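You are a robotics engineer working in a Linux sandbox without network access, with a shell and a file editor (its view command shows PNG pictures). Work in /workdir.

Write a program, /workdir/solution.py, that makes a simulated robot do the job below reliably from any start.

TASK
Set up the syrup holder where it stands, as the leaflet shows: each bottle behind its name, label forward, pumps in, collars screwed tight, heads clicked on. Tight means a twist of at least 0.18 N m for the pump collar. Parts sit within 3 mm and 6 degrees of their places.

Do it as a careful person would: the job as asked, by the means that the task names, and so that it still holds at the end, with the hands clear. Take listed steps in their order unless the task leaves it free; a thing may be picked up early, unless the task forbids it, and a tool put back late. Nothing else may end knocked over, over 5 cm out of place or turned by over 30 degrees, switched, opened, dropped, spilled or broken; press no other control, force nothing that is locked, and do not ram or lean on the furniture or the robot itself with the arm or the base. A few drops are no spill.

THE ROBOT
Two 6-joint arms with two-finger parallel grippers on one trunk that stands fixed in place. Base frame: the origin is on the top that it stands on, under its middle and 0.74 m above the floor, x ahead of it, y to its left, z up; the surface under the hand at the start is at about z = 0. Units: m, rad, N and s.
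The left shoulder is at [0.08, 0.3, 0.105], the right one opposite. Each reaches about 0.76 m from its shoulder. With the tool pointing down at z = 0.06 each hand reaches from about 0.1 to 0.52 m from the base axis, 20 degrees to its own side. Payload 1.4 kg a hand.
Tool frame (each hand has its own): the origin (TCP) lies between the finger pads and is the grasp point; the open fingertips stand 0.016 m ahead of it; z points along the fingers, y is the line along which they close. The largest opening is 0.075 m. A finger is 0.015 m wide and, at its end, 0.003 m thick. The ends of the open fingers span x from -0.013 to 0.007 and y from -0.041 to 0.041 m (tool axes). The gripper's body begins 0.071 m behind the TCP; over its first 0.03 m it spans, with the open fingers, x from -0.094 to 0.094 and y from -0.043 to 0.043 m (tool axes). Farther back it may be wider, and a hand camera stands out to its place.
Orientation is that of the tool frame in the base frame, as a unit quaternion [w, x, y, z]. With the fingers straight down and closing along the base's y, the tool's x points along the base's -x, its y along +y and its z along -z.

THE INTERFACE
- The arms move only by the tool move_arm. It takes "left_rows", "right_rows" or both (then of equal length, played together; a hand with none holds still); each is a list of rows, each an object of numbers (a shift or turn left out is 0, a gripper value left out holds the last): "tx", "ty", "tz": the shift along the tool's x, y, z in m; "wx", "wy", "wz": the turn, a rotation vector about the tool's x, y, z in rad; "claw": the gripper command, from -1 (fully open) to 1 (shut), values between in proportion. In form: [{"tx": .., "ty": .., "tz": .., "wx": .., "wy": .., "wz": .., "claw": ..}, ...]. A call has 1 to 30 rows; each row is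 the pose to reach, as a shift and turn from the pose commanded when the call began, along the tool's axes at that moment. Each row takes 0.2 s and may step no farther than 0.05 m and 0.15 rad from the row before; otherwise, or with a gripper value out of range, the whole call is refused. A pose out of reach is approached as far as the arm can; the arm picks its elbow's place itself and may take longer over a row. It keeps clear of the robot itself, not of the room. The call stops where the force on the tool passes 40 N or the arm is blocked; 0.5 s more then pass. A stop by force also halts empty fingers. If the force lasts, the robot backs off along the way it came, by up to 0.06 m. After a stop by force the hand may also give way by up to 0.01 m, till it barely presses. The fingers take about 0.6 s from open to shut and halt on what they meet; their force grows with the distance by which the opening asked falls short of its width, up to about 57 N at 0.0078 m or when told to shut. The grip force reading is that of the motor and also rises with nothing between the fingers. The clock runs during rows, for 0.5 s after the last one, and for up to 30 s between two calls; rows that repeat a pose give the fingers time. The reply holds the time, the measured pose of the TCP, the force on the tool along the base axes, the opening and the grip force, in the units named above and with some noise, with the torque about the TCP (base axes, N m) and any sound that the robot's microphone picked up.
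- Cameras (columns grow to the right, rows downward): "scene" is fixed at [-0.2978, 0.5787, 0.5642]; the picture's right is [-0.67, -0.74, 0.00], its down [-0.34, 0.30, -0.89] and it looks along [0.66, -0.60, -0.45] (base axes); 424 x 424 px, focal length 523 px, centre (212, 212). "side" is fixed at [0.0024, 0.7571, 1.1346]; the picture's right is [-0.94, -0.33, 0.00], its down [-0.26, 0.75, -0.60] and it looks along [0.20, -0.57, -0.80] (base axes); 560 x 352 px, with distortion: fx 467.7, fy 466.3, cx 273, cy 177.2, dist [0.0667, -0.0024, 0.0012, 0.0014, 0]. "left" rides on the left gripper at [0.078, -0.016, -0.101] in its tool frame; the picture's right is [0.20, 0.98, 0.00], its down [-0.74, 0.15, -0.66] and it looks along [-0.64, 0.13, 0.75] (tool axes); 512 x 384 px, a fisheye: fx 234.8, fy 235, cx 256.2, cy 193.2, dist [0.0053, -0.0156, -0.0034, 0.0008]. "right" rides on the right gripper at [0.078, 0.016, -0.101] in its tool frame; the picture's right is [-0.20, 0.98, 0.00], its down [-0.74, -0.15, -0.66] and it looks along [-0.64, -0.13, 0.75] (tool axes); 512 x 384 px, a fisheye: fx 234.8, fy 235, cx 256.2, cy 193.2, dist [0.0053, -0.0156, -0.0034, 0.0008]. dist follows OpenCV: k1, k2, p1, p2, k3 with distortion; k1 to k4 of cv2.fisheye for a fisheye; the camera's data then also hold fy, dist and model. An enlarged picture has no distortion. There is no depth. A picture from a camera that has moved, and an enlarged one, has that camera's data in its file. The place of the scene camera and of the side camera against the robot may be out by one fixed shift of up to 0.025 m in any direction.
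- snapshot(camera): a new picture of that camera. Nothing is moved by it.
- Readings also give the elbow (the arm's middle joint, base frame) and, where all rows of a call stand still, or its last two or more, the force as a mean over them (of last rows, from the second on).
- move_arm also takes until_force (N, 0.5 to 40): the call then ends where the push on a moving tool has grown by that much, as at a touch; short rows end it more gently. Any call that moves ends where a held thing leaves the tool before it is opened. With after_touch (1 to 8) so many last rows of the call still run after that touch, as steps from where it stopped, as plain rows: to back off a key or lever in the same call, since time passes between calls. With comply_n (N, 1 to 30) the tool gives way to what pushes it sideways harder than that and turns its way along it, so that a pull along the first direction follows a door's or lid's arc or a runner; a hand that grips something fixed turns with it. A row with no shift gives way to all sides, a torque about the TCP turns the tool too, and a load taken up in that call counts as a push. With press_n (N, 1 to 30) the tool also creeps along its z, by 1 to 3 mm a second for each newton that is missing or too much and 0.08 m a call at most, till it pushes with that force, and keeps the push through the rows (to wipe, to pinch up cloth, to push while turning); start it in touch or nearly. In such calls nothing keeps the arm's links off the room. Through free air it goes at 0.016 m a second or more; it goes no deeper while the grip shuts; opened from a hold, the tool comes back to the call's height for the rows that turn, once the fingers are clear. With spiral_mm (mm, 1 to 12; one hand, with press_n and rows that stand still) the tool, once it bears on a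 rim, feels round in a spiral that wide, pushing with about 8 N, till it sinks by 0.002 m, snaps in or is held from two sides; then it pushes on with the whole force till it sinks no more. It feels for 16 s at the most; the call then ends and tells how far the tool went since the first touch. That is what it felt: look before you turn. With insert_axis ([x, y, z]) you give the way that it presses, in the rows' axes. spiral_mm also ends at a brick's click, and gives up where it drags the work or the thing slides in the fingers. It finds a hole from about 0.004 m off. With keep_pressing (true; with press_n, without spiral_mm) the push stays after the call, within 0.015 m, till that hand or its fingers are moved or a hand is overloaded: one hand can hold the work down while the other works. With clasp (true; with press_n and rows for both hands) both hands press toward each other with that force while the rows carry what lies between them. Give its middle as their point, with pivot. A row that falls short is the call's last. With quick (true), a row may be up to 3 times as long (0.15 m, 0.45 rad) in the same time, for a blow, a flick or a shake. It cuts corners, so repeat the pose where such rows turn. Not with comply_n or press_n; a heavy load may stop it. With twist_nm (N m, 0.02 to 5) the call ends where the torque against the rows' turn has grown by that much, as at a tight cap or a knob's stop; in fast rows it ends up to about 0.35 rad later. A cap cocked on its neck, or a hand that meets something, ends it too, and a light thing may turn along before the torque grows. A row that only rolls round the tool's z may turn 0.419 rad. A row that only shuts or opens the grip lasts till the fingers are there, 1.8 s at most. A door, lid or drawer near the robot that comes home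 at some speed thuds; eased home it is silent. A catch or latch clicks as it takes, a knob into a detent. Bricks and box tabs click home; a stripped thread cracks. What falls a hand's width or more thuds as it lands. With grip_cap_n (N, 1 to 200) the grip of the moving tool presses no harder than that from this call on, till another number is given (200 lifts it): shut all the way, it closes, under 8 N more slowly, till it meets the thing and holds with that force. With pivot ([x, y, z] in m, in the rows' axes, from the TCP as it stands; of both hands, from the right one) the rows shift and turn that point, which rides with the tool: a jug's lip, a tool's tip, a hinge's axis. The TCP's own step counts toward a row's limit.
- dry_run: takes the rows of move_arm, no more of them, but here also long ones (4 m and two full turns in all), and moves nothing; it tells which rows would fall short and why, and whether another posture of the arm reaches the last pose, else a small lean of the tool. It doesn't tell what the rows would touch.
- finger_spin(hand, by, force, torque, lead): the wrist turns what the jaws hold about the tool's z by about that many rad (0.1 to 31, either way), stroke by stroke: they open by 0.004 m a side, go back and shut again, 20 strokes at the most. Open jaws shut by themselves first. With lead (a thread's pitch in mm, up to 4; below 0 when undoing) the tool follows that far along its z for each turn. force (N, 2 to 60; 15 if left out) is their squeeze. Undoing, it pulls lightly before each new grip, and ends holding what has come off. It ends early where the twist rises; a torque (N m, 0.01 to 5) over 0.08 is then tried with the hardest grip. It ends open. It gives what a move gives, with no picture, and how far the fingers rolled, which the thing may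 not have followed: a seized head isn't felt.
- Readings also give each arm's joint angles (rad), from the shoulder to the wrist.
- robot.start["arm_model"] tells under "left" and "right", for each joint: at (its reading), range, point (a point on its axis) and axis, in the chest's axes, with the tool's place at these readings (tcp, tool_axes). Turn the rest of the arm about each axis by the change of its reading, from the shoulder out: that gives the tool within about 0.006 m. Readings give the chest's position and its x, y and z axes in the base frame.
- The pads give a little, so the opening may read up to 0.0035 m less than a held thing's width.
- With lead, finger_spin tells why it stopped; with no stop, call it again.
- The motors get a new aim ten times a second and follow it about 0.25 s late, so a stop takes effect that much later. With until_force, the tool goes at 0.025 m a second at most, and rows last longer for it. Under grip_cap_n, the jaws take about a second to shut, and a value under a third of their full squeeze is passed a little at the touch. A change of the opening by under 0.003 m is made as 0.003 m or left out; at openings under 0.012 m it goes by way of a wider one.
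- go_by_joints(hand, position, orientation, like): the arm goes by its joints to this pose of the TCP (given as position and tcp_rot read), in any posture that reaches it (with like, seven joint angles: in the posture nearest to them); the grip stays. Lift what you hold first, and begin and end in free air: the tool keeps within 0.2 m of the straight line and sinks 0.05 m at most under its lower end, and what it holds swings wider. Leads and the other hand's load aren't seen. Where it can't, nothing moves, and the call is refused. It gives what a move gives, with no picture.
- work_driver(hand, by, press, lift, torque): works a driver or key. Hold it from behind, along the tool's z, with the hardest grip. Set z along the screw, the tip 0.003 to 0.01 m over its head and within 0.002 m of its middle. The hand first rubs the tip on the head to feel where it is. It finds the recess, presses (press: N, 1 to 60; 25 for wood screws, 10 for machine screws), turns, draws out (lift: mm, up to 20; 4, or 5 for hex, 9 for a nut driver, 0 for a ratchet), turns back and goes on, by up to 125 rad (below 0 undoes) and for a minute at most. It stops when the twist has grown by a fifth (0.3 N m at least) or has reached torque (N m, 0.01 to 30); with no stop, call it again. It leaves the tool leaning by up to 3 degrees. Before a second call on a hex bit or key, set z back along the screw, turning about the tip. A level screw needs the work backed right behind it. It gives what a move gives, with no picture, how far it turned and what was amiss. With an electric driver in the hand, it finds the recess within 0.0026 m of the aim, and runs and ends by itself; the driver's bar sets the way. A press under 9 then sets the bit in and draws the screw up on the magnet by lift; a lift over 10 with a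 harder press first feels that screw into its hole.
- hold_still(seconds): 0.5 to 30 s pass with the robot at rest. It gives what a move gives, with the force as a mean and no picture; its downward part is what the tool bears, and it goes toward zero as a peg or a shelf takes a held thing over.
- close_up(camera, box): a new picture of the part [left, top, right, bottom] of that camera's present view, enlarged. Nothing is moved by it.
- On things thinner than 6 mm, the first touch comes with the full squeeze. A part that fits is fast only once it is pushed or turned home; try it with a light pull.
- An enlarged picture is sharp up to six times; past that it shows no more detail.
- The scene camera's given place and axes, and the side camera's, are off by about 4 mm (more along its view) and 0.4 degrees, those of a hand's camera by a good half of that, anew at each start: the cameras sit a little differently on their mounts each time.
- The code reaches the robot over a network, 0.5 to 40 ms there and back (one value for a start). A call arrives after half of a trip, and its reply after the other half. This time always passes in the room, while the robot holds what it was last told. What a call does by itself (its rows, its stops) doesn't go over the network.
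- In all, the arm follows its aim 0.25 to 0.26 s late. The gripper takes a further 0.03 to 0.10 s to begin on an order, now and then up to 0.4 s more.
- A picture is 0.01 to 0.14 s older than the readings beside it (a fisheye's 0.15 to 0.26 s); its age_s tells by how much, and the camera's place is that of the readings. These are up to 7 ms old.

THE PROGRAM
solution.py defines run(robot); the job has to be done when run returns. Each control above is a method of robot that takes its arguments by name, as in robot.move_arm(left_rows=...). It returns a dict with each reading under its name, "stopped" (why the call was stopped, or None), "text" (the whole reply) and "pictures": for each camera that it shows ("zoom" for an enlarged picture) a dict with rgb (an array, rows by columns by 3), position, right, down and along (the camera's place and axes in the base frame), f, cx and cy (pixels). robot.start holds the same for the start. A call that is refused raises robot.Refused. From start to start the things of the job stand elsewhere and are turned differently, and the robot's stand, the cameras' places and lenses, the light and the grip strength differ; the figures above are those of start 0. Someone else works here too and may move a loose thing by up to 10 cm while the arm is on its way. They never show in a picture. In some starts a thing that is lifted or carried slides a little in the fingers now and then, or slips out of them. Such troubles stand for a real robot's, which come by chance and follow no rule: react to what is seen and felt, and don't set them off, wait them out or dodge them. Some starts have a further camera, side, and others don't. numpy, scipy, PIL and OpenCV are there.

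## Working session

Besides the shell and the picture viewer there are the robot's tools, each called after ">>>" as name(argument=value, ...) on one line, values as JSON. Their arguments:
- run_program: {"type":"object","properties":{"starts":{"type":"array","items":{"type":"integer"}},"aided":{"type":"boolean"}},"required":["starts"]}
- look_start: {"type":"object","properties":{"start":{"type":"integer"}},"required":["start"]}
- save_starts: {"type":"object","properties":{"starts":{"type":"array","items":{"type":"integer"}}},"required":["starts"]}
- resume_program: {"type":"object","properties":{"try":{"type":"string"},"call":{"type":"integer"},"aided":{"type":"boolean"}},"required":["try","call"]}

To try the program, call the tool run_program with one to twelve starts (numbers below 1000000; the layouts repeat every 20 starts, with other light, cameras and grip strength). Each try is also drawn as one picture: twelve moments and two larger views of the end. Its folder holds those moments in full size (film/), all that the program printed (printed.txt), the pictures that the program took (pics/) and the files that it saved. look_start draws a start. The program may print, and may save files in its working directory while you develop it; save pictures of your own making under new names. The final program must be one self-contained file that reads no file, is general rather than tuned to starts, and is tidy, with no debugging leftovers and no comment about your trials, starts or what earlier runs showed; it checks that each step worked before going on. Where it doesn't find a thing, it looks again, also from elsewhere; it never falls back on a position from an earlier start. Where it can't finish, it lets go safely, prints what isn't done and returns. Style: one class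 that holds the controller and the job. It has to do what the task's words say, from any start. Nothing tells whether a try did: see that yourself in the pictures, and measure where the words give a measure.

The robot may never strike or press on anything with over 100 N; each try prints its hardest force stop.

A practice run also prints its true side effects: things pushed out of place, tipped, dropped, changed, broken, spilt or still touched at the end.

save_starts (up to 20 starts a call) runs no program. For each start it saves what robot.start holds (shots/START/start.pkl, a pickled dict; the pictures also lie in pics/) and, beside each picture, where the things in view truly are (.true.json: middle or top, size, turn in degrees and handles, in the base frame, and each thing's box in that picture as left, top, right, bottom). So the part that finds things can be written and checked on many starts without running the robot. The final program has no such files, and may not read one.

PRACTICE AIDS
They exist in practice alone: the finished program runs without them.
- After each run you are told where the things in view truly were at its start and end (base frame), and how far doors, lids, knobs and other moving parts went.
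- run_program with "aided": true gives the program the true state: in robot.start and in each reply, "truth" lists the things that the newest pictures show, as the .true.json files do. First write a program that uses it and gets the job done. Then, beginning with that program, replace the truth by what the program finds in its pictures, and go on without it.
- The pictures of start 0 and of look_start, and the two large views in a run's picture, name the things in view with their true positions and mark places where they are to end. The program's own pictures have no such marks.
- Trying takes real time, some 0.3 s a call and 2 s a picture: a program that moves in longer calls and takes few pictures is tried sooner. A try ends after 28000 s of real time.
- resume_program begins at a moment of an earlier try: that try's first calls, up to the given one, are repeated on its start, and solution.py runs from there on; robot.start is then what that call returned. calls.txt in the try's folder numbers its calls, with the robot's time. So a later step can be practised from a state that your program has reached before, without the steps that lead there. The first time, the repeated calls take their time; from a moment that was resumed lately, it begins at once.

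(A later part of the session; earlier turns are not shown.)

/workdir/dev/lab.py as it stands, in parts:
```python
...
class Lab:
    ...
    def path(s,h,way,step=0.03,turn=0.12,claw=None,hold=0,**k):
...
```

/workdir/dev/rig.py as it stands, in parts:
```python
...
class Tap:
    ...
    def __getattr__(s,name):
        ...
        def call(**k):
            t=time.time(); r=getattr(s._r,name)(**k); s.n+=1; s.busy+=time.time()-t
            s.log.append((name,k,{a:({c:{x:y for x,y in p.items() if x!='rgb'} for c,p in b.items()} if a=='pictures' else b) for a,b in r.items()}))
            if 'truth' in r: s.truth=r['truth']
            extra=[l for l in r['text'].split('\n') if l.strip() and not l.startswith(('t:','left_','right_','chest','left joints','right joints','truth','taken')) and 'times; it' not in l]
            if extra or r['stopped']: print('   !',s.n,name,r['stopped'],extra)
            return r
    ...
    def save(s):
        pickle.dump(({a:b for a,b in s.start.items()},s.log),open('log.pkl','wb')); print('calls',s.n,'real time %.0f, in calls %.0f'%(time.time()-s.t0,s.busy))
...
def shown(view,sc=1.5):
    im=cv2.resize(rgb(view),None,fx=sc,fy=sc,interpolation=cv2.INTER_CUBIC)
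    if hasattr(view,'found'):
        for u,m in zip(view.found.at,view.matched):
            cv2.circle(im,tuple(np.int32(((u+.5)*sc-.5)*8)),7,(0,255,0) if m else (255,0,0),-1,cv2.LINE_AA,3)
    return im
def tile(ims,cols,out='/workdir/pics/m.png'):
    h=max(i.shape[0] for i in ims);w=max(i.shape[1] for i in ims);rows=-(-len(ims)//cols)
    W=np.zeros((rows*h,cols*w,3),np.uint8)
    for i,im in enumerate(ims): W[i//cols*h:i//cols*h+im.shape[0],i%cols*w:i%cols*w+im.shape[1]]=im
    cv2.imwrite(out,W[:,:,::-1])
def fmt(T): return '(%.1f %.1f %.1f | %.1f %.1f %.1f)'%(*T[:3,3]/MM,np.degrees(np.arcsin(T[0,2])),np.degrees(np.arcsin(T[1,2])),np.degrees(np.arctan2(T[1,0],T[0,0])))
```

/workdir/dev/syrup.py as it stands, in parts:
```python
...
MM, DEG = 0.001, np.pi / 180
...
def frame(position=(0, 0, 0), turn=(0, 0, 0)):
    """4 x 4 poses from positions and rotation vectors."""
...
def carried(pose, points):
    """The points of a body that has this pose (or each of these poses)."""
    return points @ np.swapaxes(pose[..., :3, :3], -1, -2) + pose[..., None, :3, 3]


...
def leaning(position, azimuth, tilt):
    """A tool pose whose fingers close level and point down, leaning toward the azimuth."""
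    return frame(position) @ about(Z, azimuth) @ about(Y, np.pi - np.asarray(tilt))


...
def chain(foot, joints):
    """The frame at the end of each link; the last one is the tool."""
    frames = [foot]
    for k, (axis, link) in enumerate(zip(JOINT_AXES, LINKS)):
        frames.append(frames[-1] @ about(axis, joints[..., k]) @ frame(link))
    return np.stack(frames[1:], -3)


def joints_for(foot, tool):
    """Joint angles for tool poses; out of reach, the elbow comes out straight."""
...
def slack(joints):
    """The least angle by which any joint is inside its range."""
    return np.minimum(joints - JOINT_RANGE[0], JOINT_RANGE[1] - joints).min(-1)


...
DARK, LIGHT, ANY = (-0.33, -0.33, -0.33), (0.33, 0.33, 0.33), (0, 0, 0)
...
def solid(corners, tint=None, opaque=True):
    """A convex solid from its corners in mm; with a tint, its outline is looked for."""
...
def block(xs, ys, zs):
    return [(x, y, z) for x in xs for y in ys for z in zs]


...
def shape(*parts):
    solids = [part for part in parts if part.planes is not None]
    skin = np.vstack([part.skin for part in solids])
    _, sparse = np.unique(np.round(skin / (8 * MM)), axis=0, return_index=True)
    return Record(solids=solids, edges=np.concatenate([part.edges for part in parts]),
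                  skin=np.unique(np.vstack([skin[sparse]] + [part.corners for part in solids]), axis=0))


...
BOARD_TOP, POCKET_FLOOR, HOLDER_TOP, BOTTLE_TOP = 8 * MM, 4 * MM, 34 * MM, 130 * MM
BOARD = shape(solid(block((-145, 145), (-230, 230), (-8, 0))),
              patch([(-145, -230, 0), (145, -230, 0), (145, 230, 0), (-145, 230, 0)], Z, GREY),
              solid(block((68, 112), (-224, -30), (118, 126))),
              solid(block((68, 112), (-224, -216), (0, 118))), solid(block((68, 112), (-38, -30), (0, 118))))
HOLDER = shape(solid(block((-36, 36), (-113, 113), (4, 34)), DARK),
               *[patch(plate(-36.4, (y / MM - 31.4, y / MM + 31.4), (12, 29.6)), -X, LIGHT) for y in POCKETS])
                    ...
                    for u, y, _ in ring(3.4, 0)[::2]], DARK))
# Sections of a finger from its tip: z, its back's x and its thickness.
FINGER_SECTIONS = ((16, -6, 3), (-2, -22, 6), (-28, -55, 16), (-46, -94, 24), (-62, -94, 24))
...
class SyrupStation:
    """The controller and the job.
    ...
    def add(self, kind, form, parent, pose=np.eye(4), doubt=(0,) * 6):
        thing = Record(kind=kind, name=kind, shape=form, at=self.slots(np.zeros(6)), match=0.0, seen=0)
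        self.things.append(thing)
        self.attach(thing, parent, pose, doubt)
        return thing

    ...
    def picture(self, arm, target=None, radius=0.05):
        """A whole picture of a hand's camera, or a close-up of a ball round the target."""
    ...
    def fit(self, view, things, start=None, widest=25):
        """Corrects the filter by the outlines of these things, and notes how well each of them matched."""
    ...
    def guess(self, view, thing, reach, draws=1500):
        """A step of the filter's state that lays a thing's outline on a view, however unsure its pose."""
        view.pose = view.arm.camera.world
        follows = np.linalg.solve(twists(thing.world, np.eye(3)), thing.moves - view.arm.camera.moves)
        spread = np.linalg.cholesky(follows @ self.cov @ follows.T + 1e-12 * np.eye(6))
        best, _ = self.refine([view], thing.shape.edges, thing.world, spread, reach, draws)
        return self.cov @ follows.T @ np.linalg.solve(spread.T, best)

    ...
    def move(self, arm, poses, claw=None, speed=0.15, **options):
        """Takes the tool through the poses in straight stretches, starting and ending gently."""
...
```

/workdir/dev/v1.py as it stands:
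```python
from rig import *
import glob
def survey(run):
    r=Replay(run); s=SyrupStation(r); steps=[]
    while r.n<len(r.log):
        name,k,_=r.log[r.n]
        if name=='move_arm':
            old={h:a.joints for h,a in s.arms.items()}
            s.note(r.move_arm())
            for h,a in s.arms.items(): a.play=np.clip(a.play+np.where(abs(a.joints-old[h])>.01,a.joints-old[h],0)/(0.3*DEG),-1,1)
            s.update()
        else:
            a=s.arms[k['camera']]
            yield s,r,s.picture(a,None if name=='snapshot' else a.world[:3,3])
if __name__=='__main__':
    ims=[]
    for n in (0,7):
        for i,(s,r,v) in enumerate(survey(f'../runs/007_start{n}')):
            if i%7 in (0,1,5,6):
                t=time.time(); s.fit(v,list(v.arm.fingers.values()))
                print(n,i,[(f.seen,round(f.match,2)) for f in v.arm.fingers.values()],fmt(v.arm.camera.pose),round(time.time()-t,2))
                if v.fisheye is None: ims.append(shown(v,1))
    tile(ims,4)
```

```bash
cd /workdir/dev; python3 - <<'E'
s=open('syrup.py').read()
a=s.index('# Sections of a finger'); b=s.index('PALM =')
s=s[:a]+'''# Sections of a finger from its tip: z, the x of its back, the y of its inner and outer face.
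FINGER_SECTIONS = ((16, -4.6, 0, 2.8), (-11, -28, 0.8, 7.6), (-34, -49, 2.3, 17))
FINGERS = {side: shape(*[solid([(x, side * y, z) for z, back, *ys in pair for x in (7, back) for y in ys], DARK)
                         for pair in zip(FINGER_SECTIONS, FINGER_SECTIONS[1:])],
                       solid(np.multiply(block((7, -94), (5, 25), (-62, -52)) + block((7, -49), (3, 17), (-34,))
                                         + [(-94, 7, -40), (-94, 22, -40), (-33, 5, -13)], (1, side, 1))))
           for side in (1, -1)}
'''+s[b:]
open('syrup.py','w').write(s)
E
cat > v3.py <<'E'
from v1 import *
def truth(r,name): return [t for t in r.start['truth'] if name in t['name']]
def base(run,verbose=True):
    views=[]
    for i,(s,r,v) in enumerate(survey(run)):
        t=time.time()
        if i==0:
            s.board=s.add('board',BOARD,None,frame((.33,0,BOARD_TOP)),(60,80,1,.1,.1,8)); s.holder=None
        fingers=list(v.arm.fingers.values())
        s.fit(v,fingers)
        if v.fisheye is None: continue
        st=s.guess(v,s.board,0.03 if i%7==0 else 0.01,3000 if i%7==0 else 800)
        s.fit(v,[s.board]+([s.holder] if s.holder else []),st,widest=8)
        if s.holder is None:
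            s.holder=s.add('holder',HOLDER,s.board,np.eye(4),(70,70,.3,.1,.1,10))
            st=s.guess(v,s.holder,0.02,3000); s.fit(v,[s.board,s.holder],st,widest=8)
        if verbose: print(i,fmt(s.board.world),s.board.seen,round(s.board.match,2),fmt(s.holder.pose),s.holder.seen,round(s.holder.match,2),round(time.time()-t,1))
        views.append(v)
    return s,r,views
if __name__=='__main__':
    ims=[]
    for run in sorted(glob.glob('../runs/007_*')):
        s,r,views=base(run,False)
        print(run[-7:],truth(r,'board')[0]['centre'],fmt(s.board.world),fmt(s.holder.pose),[round(v.matched.mean(),2).item() for v in views])
        if run[-1] in '79' and run[-2]=='t': ims+=[shown(v,1) for v in views[:4]+views[5:9]]
    tile(ims,4)
E
time python3 v3.py
```

```text
_start0 [0.335, 0.1, 0.067] (334.7 99.6 8.0 | 0.0 0.0 0.1) (-70.2 -0.3 0.1 | 0.0 0.0 -0.2) [0.88, 0.84, 0.81, 0.55, 0.86, 0.34, 0.86, 0.16, 0.14, 0.29]
_start1 [0.335, 0.05, 0.067] (338.5 46.6 8.3 | 0.0 -0.0 1.6) (-73.0 4.8 -0.2 | -0.0 -0.1 1.0) [0.75, 0.42, 0.75, 0.58, 0.74, 0.42, 0.59, 0.28, 0.22, 0.39]
start10 [0.335, 0.05, 0.067] (334.6 60.2 7.9 | 0.0 0.0 -0.2) (-70.5 -0.4 0.2 | -0.0 0.0 0.2) [0.82, 0.8, 0.79, 0.73, 0.81, 0.7, 0.48, 0.69, 0.67, 0.7]
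start14 [0.335, 0.0, 0.067] (316.1 -10.5 7.3 | -0.0 -0.0 -0.2) (-70.0 -0.4 0.2 | 0.0 -0.1 -0.1) [0.88, 0.8, 0.82, 0.71, 0.8, 0.44, 0.35, 0.34, 0.36, 0.49]
start15 [0.335, 0.0, 0.067] (332.1 12.7 7.7 | 0.0 0.0 1.2) (-70.2 -0.6 -0.4 | -0.0 0.2 -0.1) [0.69, 0.79, 0.79, 0.86, 0.69, 0.69, 0.82, 0.7, 0.84, 0.84]
start17 [0.335, 0.0, 0.067] (337.7 -8.3 7.7 | -0.0 0.0 1.3) (-69.7 -0.5 -0.0 | 0.0 -0.1 0.1) [0.9, 0.82, 0.81, 0.79, 0.88, 0.5, 0.25, 0.44, 0.49, 0.49]
start19 [0.335, 0.0, 0.067] (319.5 -3.0 7.6 | 0.0 0.0 -1.1) (-69.6 -0.2 -0.0 | -0.0 -0.1 0.0) [0.84, 0.84, 0.81, 0.74, 0.82, 0.53, 0.41, 0.51, 0.38, 0.43]
_start4 [0.335, 0.0, 0.067] (323.5 0.1 7.8 | -0.0 0.0 -0.1) (-69.5 0.4 -0.0 | -0.0 0.1 -0.1) [0.75, 0.81, 0.81, 0.79, 0.69, 0.35, 0.3, 0.43, 0.27, 0.35]
_start5 [0.335, 0.0, 0.067] (325.9 -8.7 7.9 | 0.0 0.0 -1.6) (-70.1 -0.1 -0.1 | 0.0 -0.0 -0.0) [0.85, 0.81, 0.82, 0.73, 0.85, 0.51, 0.36, 0.35, 0.33, 0.54]
_start7 [0.335, 0.0, 0.067] (340.0 -1.9 8.5 | 0.1 0.0 0.2) (-69.8 0.2 0.1 | 0.0 -0.0 -0.1) [0.87, 0.81, 0.8, 0.82, 0.86, 0.46, 0.28, 0.36, 0.34, 0.25]
_start8 [0.335, 0.0, 0.067] (317.4 -17.0 7.9 | 0.0 0.0 -4.0) (-69.8 0.6 0.1 | 0.0 -0.0 -0.1) [0.86, 0.82, 0.79, 0.68, 0.87, 0.38, 0.3, 0.39, 0.27, 0.45]
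_start9 [0.285, 0.05, 0.067] (259.6 51.8 6.7 | -0.0 0.0 -5.2) (-71.7 -12.2 -0.2 | -0.0 -0.2 -2.0) [0.67, 0.41, 0.42, 0.33, 0.62, 0.61, 0.32, 0.27, 0.32, 0.47]
real	2m57.741s
user	3m32.090s
sys	0m27.235s
```

View /workdir/pics/m.png

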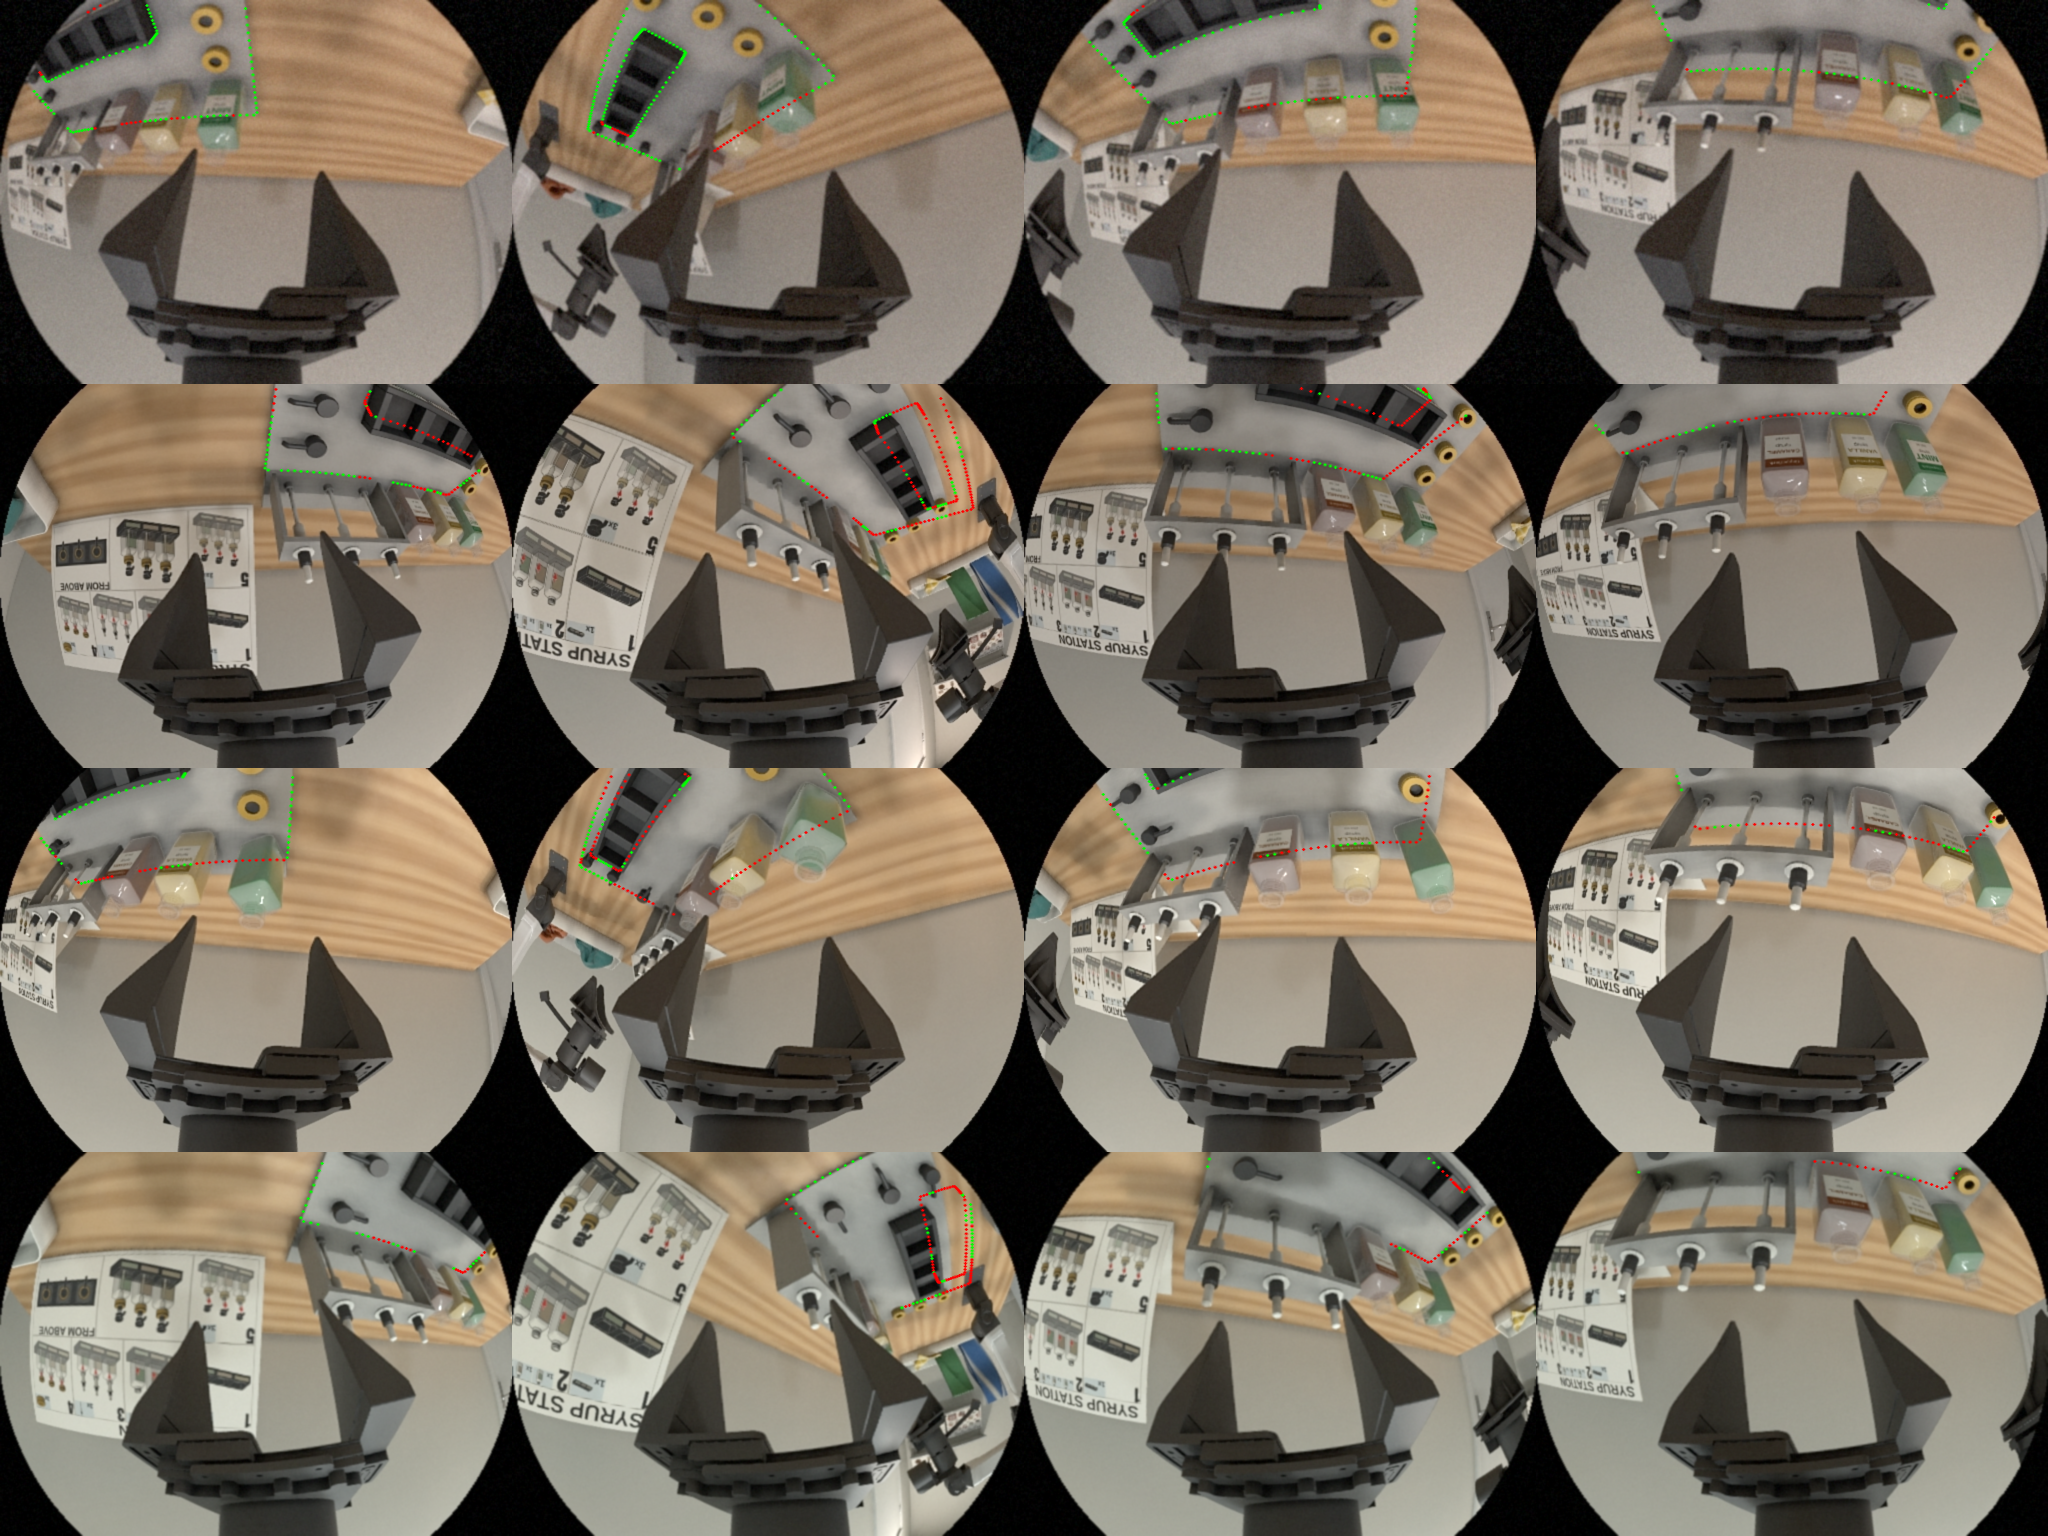

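```bash
cd /workdir/dev; python3 - <<'E'
from rig import *
foot=frame((.06,.3,.105))
for p,az,t in (((.21,.22,.225),-45,28),((.34,.25,.225),-55,30),((.225,.10,.235),-20,34),((.25,.25,.225),-25,28)):
    T=leaning(p,az*DEG,t*DEG); q=joints_for(foot,T); print(q,slack(q),carried(T,np.array([[.078,-.016,-.101]])),chain(foot,q)[1,:3,3])
E
cat > ../solution.py <<'E'
import sys; sys.path.insert(0,'/workdir/dev')
from rig import *
def run(robot):
    r=Tap(robot); s=SyrupStation(r)
    try:
        for h,k in (('left',1),('right',-1)):
            a=s.arms[h]; p=a.world[:3,3]
            s.move(a,[leaning((p[0]-.005,p[1],.155),0,8*DEG),leaning((p[0]-.03,p[1],.2),0,22*DEG),leaning((.21,k*.22,.225),-k*45*DEG,28*DEG)])
        for h,k in (('left',1),('right',-1)):
            a=s.arms[h]
            s.picture(a); s.picture(a,carried(a.world,np.zeros((1,3)))[0],0.05)
            for p,az,t in (((.34,.25,.225),-55,30),((.225,.10,.235),-20,34)):
                s.move(a,[leaning((p[0],k*p[1],p[2]),k*az*DEG,t*DEG)]); s.picture(a)
            t=[t for t in robot.start['truth'] if 'holder' in t['name']][0]['centre']
            s.picture(a,np.array(t),0.12)
            s.move(a,[leaning((.25,k*.25,.225),-k*25*DEG,28*DEG)]); s.picture(a)
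    finally: r.save()
E
sed -i "s/'taken'))/'taken','head pan'))/" rig.py
```

```text
[-0.404  -0.5459  1.5836  1.6455  0.1757  0.3404] 0.13052542516122623 [[0.1165 0.2909 0.2776]] [-0.0476  0.346   0.3306]
[-0.0515 -0.0942  1.2878  1.6068  0.4053  0.8377] 0.16919087057404614 [[0.2592 0.3375 0.2735]] [0.0552 0.3002 0.3678]
[-1.0163 -0.2764  1.4229  1.5079 -0.3533 -0.5785] 0.2680726589243061 [[0.1057 0.1264 0.2751]] [0.0326 0.3443 0.359 ]
[-0.2131 -0.4686  1.5543  1.5775  0.1041  0.1978] 0.19847319774922867 [[0.1378 0.2846 0.2776]] [-0.037   0.321   0.3405]
```

>>> run_program(starts=[20,21,24,27,28,29,34,37], aided=true)

```text
start 20: the program ran to its end; ended at 20 s after 20 calls; force stops 0; side effects: none; picture: runs/008_start20/film.png
truly, at the start (base frame, m): vanilla syrup bottle middle [0.417, 0.21, 0.073], turned 83.0 degrees; syrup pump middle [0.425, 0.038, 0.094], turned -90.0 degrees; caramel syrup bottle middle [0.405, 0.098, 0.073], turned 169.0 degrees; syrup pump middle [0.425, -0.027, 0.094], turned -90.0 degrees; mint syrup bottle middle [0.42, 0.29, 0.073], turned -90.0 degrees; syrup pump middle [0.425, -0.092, 0.094], turned -90.0 degrees; pump collar middle [0.223, 0.285, 0.017], turned 90.0 degrees; pump head middle [0.211, -0.079, 0.019], turned -134.0 degrees; pump collar middle [0.291, 0.285, 0.017], turned 90.0 degrees; pump head middle [0.282, -0.086, 0.019], turned 0.0 degrees; pump collar middle [0.353, 0.285, 0.017], turned 90.0 degrees; pump head middle [0.344, -0.086, 0.019], turned 0.0 degrees; syrup leaflet middle [0.586, -0.38, 0.133], turned -94.0 degrees; small drying board middle [0.335, 0.1, 0.067], turned -90.0 degrees; syrup holder middle [0.265, 0.1, 0.025], turned -90.0 degrees; teal t-shirt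 middle [0.306, -0.637, 0.037], its own corners (two of the hem, then the upper outer ends) [[0.29, -0.655, 0.005], [0.299, -0.604, 0.006], [0.27, -0.549, 0.005], [0.356, -0.682, 0.005]], the middle of its top edge [0.303, -0.609, 0.068], 18% lying open
truly, at the end (base frame, m): vanilla syrup bottle middle [0.417, 0.21, 0.073], turned 83.0 degrees; syrup pump middle [0.425, 0.038, 0.094], turned -90.0 degrees; caramel syrup bottle middle [0.405, 0.098, 0.073], turned 169.0 degrees; syrup pump middle [0.425, -0.027, 0.094], turned -90.0 degrees; mint syrup bottle middle [0.42, 0.29, 0.073], turned -90.0 degrees; syrup pump middle [0.425, -0.092, 0.094], turned -90.0 degrees; pump collar middle [0.223, 0.285, 0.017], turned 90.0 degrees; pump head middle [0.211, -0.079, 0.019], turned -134.0 degrees; pump collar middle [0.291, 0.285, 0.017], turned 90.0 degrees; pump head middle [0.282, -0.086, 0.019], turned 0.0 degrees; pump collar middle [0.353, 0.285, 0.017], turned 90.0 degrees; pump head middle [0.344, -0.086, 0.019], turned 0.0 degrees; syrup holder middle [0.265, 0.1, 0.025], turned -90.0 degrees; small drying board middle [0.335, 0.1, 0.067], turned -90.0 degrees; syrup leaflet middle [0.586, -0.38, 0.133], turned -94.0 degrees; teal t-shirt middle [0.306, -0.637, 0.037], its own corners (two of the hem, then the upper outer ends) [[0.29, -0.655, 0.005], [0.299, -0.604, 0.006], [0.27, -0.549, 0.005], [0.356, -0.682, 0.005]], the middle of its top edge [0.303, -0.609, 0.068], 18% lying open
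calls 20 real time 24, in calls 24

start 21: the program ran to its end; ended at 19 s after 20 calls; force stops 0; side effects: none; picture: runs/008_start21/film.png
truly, at the start (base frame, m): vanilla syrup bottle middle [0.431, 0.15, 0.073], turned -90.0 degrees; syrup pump middle [0.425, -0.012, 0.094], turned -90.0 degrees; caramel syrup bottle middle [0.439, 0.067, 0.073], turned -18.0 degrees; syrup pump middle [0.425, -0.077, 0.094], turned -90.0 degrees; mint syrup bottle middle [0.436, 0.24, 0.073], turned 130.0 degrees; syrup pump middle [0.425, -0.142, 0.094], turned -90.0 degrees; pump collar middle [0.214, 0.246, 0.017], turned 165.0 degrees; pump head middle [0.219, -0.116, 0.019], turned 9.0 degrees; pump collar middle [0.291, 0.235, 0.017], turned 90.0 degrees; pump head middle [0.282, -0.136, 0.019], turned 0.0 degrees; pump collar middle [0.353, 0.235, 0.017], turned 90.0 degrees; pump head middle [0.344, -0.136, 0.019], turned 0.0 degrees; syrup leaflet middle [0.599, -0.322, 0.133], turned -90.0 degrees; small drying board middle [0.335, 0.05, 0.067], turned -90.0 degrees; syrup holder middle [0.265, 0.05, 0.025], turned -90.0 degrees; teal t-shirt middle [0.306, -0.687, 0.037], its own corners (two of the hem, then the upper outer ends) [[0.29, -0.705, 0.005], [0.299, -0.654, 0.006], [0.27, -0.599, 0.005], [0.356, -0.732, 0.005]], the middle of its top edge [0.303, -0.659, 0.068], 18% lying open
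truly, at the end (base frame, m): vanilla syrup bottle middle [0.431, 0.15, 0.073], turned -90.0 degrees; syrup pump middle [0.425, -0.012, 0.094], turned -90.0 degrees; caramel syrup bottle middle [0.439, 0.067, 0.073], turned -18.0 degrees; syrup pump middle [0.425, -0.077, 0.094], turned -90.0 degrees; mint syrup bottle middle [0.436, 0.24, 0.073], turned 130.0 degrees; syrup pump middle [0.425, -0.142, 0.094], turned -90.0 degrees; pump collar middle [0.214, 0.246, 0.017], turned 165.0 degrees; pump head middle [0.219, -0.116, 0.019], turned 9.0 degrees; pump collar middle [0.291, 0.235, 0.017], turned 90.0 degrees; pump head middle [0.282, -0.136, 0.019], turned 0.0 degrees; pump collar middle [0.353, 0.235, 0.017], turned 90.0 degrees; pump head middle [0.344, -0.136, 0.019], turned 0.0 degrees; syrup holder middle [0.265, 0.05, 0.025], turned -90.0 degrees; small drying board middle [0.335, 0.05, 0.067], turned -90.0 degrees; syrup leaflet middle [0.599, -0.322, 0.133], turned -90.0 degrees
calls 20 real time 22, in calls 22

start 24: the program ran to its end; ended at 20 s after 20 calls; force stops 0; side effects: none; picture: runs/008_start24/film.png
truly, at the start (base frame, m): vanilla syrup bottle middle [0.42, 0.102, 0.073], turned -90.0 degrees; syrup pump middle [0.425, -0.062, 0.094], turned -90.0 degrees; caramel syrup bottle middle [0.407, 0.001, 0.073], turned -123.0 degrees; syrup pump middle [0.425, -0.127, 0.094], turned -90.0 degrees; mint syrup bottle middle [0.431, 0.18, 0.073], turned 64.0 degrees; syrup pump middle [0.425, -0.192, 0.094], turned -90.0 degrees; pump collar middle [0.223, 0.185, 0.017], turned 90.0 degrees; pump head middle [0.22, -0.186, 0.019], turned 0.0 degrees; pump collar middle [0.291, 0.185, 0.017], turned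 90.0 degrees; pump head middle [0.282, -0.186, 0.019], turned 0.0 degrees; pump collar middle [0.353, 0.185, 0.017], turned 90.0 degrees; pump head middle [0.34, -0.185, 0.019], turned -92.0 degrees; syrup leaflet middle [0.586, -0.487, 0.133], turned -94.0 degrees; small drying board middle [0.335, 0.0, 0.067], turned -90.0 degrees; syrup holder middle [0.265, 0.0, 0.025], turned -90.0 degrees; yellow bar cloth middle [0.321, 0.699, 0.023], its own corners [[0.331, 0.802, 0.012], [0.331, 0.694, 0.005], [0.335, 0.575, 0.038], [0.234, 0.734, 0.005]], 33% lying open
truly, at the end (base frame, m): vanilla syrup bottle middle [0.42, 0.102, 0.073], turned -90.0 degrees; syrup pump middle [0.425, -0.062, 0.094], turned -90.0 degrees; caramel syrup bottle middle [0.407, 0.001, 0.073], turned -123.0 degrees; syrup pump middle [0.425, -0.127, 0.094], turned -90.0 degrees; mint syrup bottle middle [0.431, 0.18, 0.073], turned 64.0 degrees; syrup pump middle [0.425, -0.192, 0.094], turned -90.0 degrees; pump collar middle [0.223, 0.185, 0.017], turned 90.0 degrees; pump head middle [0.22, -0.186, 0.019], turned 0.0 degrees; pump collar middle [0.291, 0.185, 0.017], turned 90.0 degrees; pump head middle [0.282, -0.186, 0.019], turned 0.0 degrees; pump collar middle [0.353, 0.185, 0.017], turned 90.0 degrees; pump head middle [0.34, -0.185, 0.019], turned -92.0 degrees; syrup holder middle [0.265, 0.0, 0.025], turned -90.0 degrees; small drying board middle [0.335, 0.0, 0.067], turned -90.0 degrees; syrup leaflet middle [0.586, -0.487, 0.133], turned -94.0 degrees
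calls 20 real time 23, in calls 22

start 27: the program ran to its end; ended at 20 s after 20 calls; force stops 0; side effects: none; picture: runs/008_start27/film.png
truly, at the start (base frame, m): vanilla syrup bottle middle [0.42, 0.102, 0.073], turned -90.0 degrees; syrup pump middle [0.425, -0.062, 0.094], turned -90.0 degrees; caramel syrup bottle middle [0.42, 0.014, 0.073], turned -90.0 degrees; syrup pump middle [0.425, -0.127, 0.094], turned -90.0 degrees; mint syrup bottle middle [0.42, 0.19, 0.073], turned -90.0 degrees; syrup pump middle [0.425, -0.192, 0.094], turned -90.0 degrees; pump collar middle [0.214, 0.165, 0.017], turned -154.0 degrees; pump head middle [0.22, -0.186, 0.019], turned 0.0 degrees; pump collar middle [0.291, 0.185, 0.017], turned 90.0 degrees; pump head middle [0.282, -0.186, 0.019], turned 0.0 degrees; pump collar middle [0.353, 0.185, 0.017], turned 90.0 degrees; pump head middle [0.344, -0.186, 0.019], turned 0.0 degrees; syrup leaflet middle [0.566, -0.457, 0.133], turned -91.0 degrees; small drying board middle [0.335, 0.0, 0.067], turned -90.0 degrees; syrup holder middle [0.265, 0.0, 0.025], turned -90.0 degrees; yellow bar cloth middle [0.321, 0.699, 0.023], its own corners [[0.331, 0.802, 0.012], [0.331, 0.694, 0.005], [0.335, 0.575, 0.038], [0.234, 0.734, 0.005]], 33% lying open
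truly, at the end (base frame, m): vanilla syrup bottle middle [0.42, 0.102, 0.073], turned -90.0 degrees; syrup pump middle [0.425, -0.062, 0.094], turned -90.0 degrees; caramel syrup bottle middle [0.42, 0.014, 0.073], turned -90.0 degrees; syrup pump middle [0.425, -0.127, 0.094], turned -90.0 degrees; mint syrup bottle middle [0.42, 0.19, 0.073], turned -90.0 degrees; syrup pump middle [0.425, -0.192, 0.094], turned -90.0 degrees; pump collar middle [0.214, 0.165, 0.017], turned -154.0 degrees; pump head middle [0.22, -0.186, 0.019], turned 0.0 degrees; pump collar middle [0.291, 0.185, 0.017], turned 90.0 degrees; pump head middle [0.282, -0.186, 0.019], turned 0.0 degrees; pump collar middle [0.353, 0.185, 0.017], turned 90.0 degrees; pump head middle [0.344, -0.186, 0.019], turned 0.0 degrees; syrup holder middle [0.265, 0.0, 0.025], turned -90.0 degrees; small drying board middle [0.335, 0.0, 0.067], turned -90.0 degrees; syrup leaflet middle [0.566, -0.457, 0.133], turned -91.0 degrees
calls 20 real time 22, in calls 22

start 28: the program ran to its end; ended at 20 s after 20 calls; force stops 0; side effects: none; picture: runs/008_start28/film.png
truly, at the start (base frame, m): vanilla syrup bottle middle [0.427, 0.111, 0.073], turned -139.0 degrees; syrup pump middle [0.425, -0.062, 0.094], turned -90.0 degrees; caramel syrup bottle middle [0.406, 0.016, 0.073], turned 110.0 degrees; syrup pump middle [0.425, -0.127, 0.094], turned -90.0 degrees; mint syrup bottle middle [0.42, 0.19, 0.073], turned -90.0 degrees; syrup pump middle [0.425, -0.192, 0.094], turned -90.0 degrees; pump collar middle [0.21, 0.18, 0.017], turned -26.0 degrees; pump head middle [0.22, -0.186, 0.019], turned 0.0 degrees; pump collar middle [0.291, 0.185, 0.017], turned 90.0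 degrees; pump head middle [0.275, -0.173, 0.019], turned -174.0 degrees; pump collar middle [0.353, 0.185, 0.017], turned 90.0 degrees; pump head middle [0.344, -0.186, 0.019], turned 0.0 degrees; syrup leaflet middle [0.589, -0.463, 0.133], turned -94.0 degrees; small drying board middle [0.335, 0.0, 0.067], turned -90.0 degrees; syrup holder middle [0.265, 0.0, 0.025], turned -90.0 degrees; yellow bar cloth middle [0.321, 0.699, 0.023], its own corners [[0.331, 0.802, 0.012], [0.331, 0.694, 0.005], [0.335, 0.575, 0.038], [0.234, 0.734, 0.005]], 33% lying open
truly, at the end (base frame, m): vanilla syrup bottle middle [0.427, 0.111, 0.073], turned -139.0 degrees; syrup pump middle [0.425, -0.062, 0.094], turned -90.0 degrees; caramel syrup bottle middle [0.406, 0.016, 0.073], turned 110.0 degrees; syrup pump middle [0.425, -0.127, 0.094], turned -90.0 degrees; mint syrup bottle middle [0.42, 0.19, 0.073], turned -90.0 degrees; syrup pump middle [0.425, -0.192, 0.094], turned -90.0 degrees; pump collar middle [0.21, 0.18, 0.017], turned -26.0 degrees; pump head middle [0.22, -0.186, 0.019], turned 0.0 degrees; pump collar middle [0.291, 0.185, 0.017], turned 90.0 degrees; pump head middle [0.275, -0.173, 0.019], turned -174.0 degrees; pump collar middle [0.353, 0.185, 0.017], turned 90.0 degrees; pump head middle [0.344, -0.186, 0.019], turned 0.0 degrees; syrup holder middle [0.265, 0.0, 0.025], turned -90.0 degrees; small drying board middle [0.335, 0.0, 0.067], turned -90.0 degrees; syrup leaflet middle [0.589, -0.463, 0.133], turned -94.0 degrees
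calls 20 real time 23, in calls 23

start 29: the program ran to its end; ended at 20 s after 20 calls; force stops 0; side effects: none; picture: runs/008_start29/film.png
truly, at the start (base frame, m): vanilla syrup bottle middle [0.37, 0.152, 0.073], turned -90.0 degrees; syrup pump middle [0.375, -0.012, 0.094], turned -90.0 degrees; caramel syrup bottle middle [0.37, 0.064, 0.073], turned -90.0 degrees; syrup pump middle [0.375, -0.077, 0.094], turned -90.0 degrees; mint syrup bottle middle [0.381, 0.245, 0.073], turned 115.0 degrees; syrup pump middle [0.375, -0.142, 0.094], turned -90.0 degrees; pump collar middle [0.173, 0.235, 0.017], turned 90.0 degrees; pump head middle [0.162, -0.109, 0.019], turned 175.0 degrees; pump collar middle [0.241, 0.235, 0.017], turned 90.0 degrees; pump head middle [0.232, -0.136, 0.019], turned 0.0 degrees; pump collar middle [0.303, 0.235, 0.017], turned 90.0 degrees; pump head middle [0.315, -0.118, 0.019], turned 178.0 degrees; syrup leaflet middle [0.519, -0.426, 0.133], turned -91.0 degrees; syrup holder middle [0.215, 0.05, 0.025], turned -90.0 degrees; small drying board middle [0.285, 0.05, 0.067], turned -90.0 degrees; teal t-shirt middle [0.256, -0.687, 0.037], its own corners (two of the hem, then the upper outer ends) [[0.24, -0.705, 0.005], [0.249, -0.654, 0.006], [0.22, -0.599, 0.005], [0.306, -0.732, 0.005]], the middle of its top edge [0.253, -0.659, 0.068], 18% lying open
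truly, at the end (base frame, m): vanilla syrup bottle middle [0.37, 0.152, 0.073], turned -90.0 degrees; syrup pump middle [0.375, -0.012, 0.094], turned -90.0 degrees; caramel syrup bottle middle [0.37, 0.064, 0.073], turned -90.0 degrees; syrup pump middle [0.375, -0.077, 0.094], turned -90.0 degrees; mint syrup bottle middle [0.381, 0.245, 0.073], turned 115.0 degrees; syrup pump middle [0.375, -0.142, 0.094], turned -90.0 degrees; pump collar middle [0.173, 0.235, 0.017], turned 90.0 degrees; pump head middle [0.162, -0.109, 0.019], turned 175.0 degrees; pump collar middle [0.241, 0.235, 0.017], turned 90.0 degrees; pump head middle [0.232, -0.136, 0.019], turned 0.0 degrees; pump collar middle [0.303, 0.235, 0.017], turned 90.0 degrees; pump head middle [0.315, -0.118, 0.019], turned 178.0 degrees; syrup holder middle [0.215, 0.05, 0.025], turned -90.0 degrees; small drying board middle [0.285, 0.05, 0.067], turned -90.0 degrees; syrup leaflet middle [0.519, -0.426, 0.133], turned -91.0 degrees
calls 20 real time 23, in calls 23

start 34: the program ran to its end; ended at 19 s after 20 calls; force stops 0; side effects: none; picture: runs/008_start34/film.png
truly, at the start (base frame, m): vanilla syrup bottle middle [0.42, 0.102, 0.073], turned -90.0 degrees; syrup pump middle [0.425, -0.062, 0.094], turned -90.0 degrees; caramel syrup bottle middle [0.402, -0.004, 0.073], turned 168.0 degrees; syrup pump middle [0.425, -0.127, 0.094], turned -90.0 degrees; mint syrup bottle middle [0.42, 0.19, 0.073], turned -90.0 degrees; syrup pump middle [0.425, -0.192, 0.094], turned -90.0 degrees; pump collar middle [0.205, 0.171, 0.017], turned -24.0 degrees; pump head middle [0.217, -0.171, 0.019], turned 87.0 degrees; pump collar middle [0.291, 0.185, 0.017],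 turned 90.0 degrees; pump head middle [0.282, -0.186, 0.019], turned 0.0 degrees; pump collar middle [0.353, 0.185, 0.017], turned 90.0 degrees; pump head middle [0.344, -0.186, 0.019], turned 0.0 degrees; syrup leaflet middle [0.561, -0.495, 0.133], turned -94.0 degrees; small drying board middle [0.335, 0.0, 0.067], turned -90.0 degrees; syrup holder middle [0.265, 0.0, 0.025], turned -90.0 degrees; yellow bar cloth middle [0.321, 0.699, 0.023], its own corners [[0.331, 0.802, 0.012], [0.331, 0.694, 0.005], [0.335, 0.575, 0.038], [0.234, 0.734, 0.005]], 33% lying open
truly, at the end (base frame, m): vanilla syrup bottle middle [0.42, 0.102, 0.073], turned -90.0 degrees; syrup pump middle [0.425, -0.062, 0.094], turned -90.0 degrees; caramel syrup bottle middle [0.402, -0.004, 0.073], turned 168.0 degrees; syrup pump middle [0.425, -0.127, 0.094], turned -90.0 degrees; mint syrup bottle middle [0.42, 0.19, 0.073], turned -90.0 degrees; syrup pump middle [0.425, -0.192, 0.094], turned -90.0 degrees; pump collar middle [0.205, 0.171, 0.017], turned -24.0 degrees; pump head middle [0.217, -0.171, 0.019], turned 87.0 degrees; pump collar middle [0.291, 0.185, 0.017], turned 90.0 degrees; pump head middle [0.282, -0.186, 0.019], turned 0.0 degrees; pump collar middle [0.353, 0.185, 0.017], turned 90.0 degrees; pump head middle [0.344, -0.186, 0.019], turned 0.0 degrees; syrup holder middle [0.265, 0.0, 0.025], turned -90.0 degrees; small drying board middle [0.335, 0.0, 0.067], turned -90.0 degrees; syrup leaflet middle [0.561, -0.495, 0.133], turned -94.0 degrees
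calls 20 real time 24, in calls 24

start 37: the program ran to its end; ended at 20 s after 20 calls; force stops 0; side effects: none; picture: runs/008_start37/film.png
truly, at the start (base frame, m): vanilla syrup bottle middle [0.42, 0.102, 0.073], turned -90.0 degrees; syrup pump middle [0.425, -0.062, 0.094], turned -90.0 degrees; caramel syrup bottle middle [0.434, 0.022, 0.073], turned 160.0 degrees; syrup pump middle [0.425, -0.127, 0.094], turned -90.0 degrees; mint syrup bottle middle [0.42, 0.19, 0.073], turned -90.0 degrees; syrup pump middle [0.425, -0.192, 0.094], turned -90.0 degrees; pump collar middle [0.212, 0.17, 0.017], turned 71.0 degrees; pump head middle [0.202, -0.17, 0.019], turned -17.0 degrees; pump collar middle [0.291, 0.185, 0.017], turned 90.0 degrees; pump head middle [0.282, -0.186, 0.019], turned 0.0 degrees; pump collar middle [0.353, 0.185, 0.017], turned 90.0 degrees; pump head middle [0.344, -0.186, 0.019], turned 0.0 degrees; syrup leaflet middle [0.554, -0.47, 0.133], turned -88.0 degrees; small drying board middle [0.335, 0.0, 0.067], turned -90.0 degrees; syrup holder middle [0.265, 0.0, 0.025], turned -90.0 degrees; yellow bar cloth middle [0.321, 0.699, 0.023], its own corners [[0.331, 0.802, 0.012], [0.331, 0.694, 0.005], [0.335, 0.575, 0.038], [0.234, 0.734, 0.005]], 33% lying open
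truly, at the end (base frame, m): vanilla syrup bottle middle [0.42, 0.102, 0.073], turned -90.0 degrees; syrup pump middle [0.425, -0.062, 0.094], turned -90.0 degrees; caramel syrup bottle middle [0.434, 0.022, 0.073], turned 160.0 degrees; syrup pump middle [0.425, -0.127, 0.094], turned -90.0 degrees; mint syrup bottle middle [0.42, 0.19, 0.073], turned -90.0 degrees; syrup pump middle [0.425, -0.192, 0.094], turned -90.0 degrees; pump collar middle [0.212, 0.17, 0.017], turned 71.0 degrees; pump head middle [0.202, -0.17, 0.019], turned -17.0 degrees; pump collar middle [0.291, 0.185, 0.017], turned 90.0 degrees; pump head middle [0.282, -0.186, 0.019], turned 0.0 degrees; pump collar middle [0.353, 0.185, 0.017], turned 90.0 degrees; pump head middle [0.344, -0.186, 0.019], turned 0.0 degrees; syrup holder middle [0.265, 0.0, 0.025], turned -90.0 degrees; small drying board middle [0.335, 0.0, 0.067], turned -90.0 degrees; syrup leaflet middle [0.554, -0.47, 0.133], turned -88.0 degrees
calls 20 real time 25, in calls 24
```

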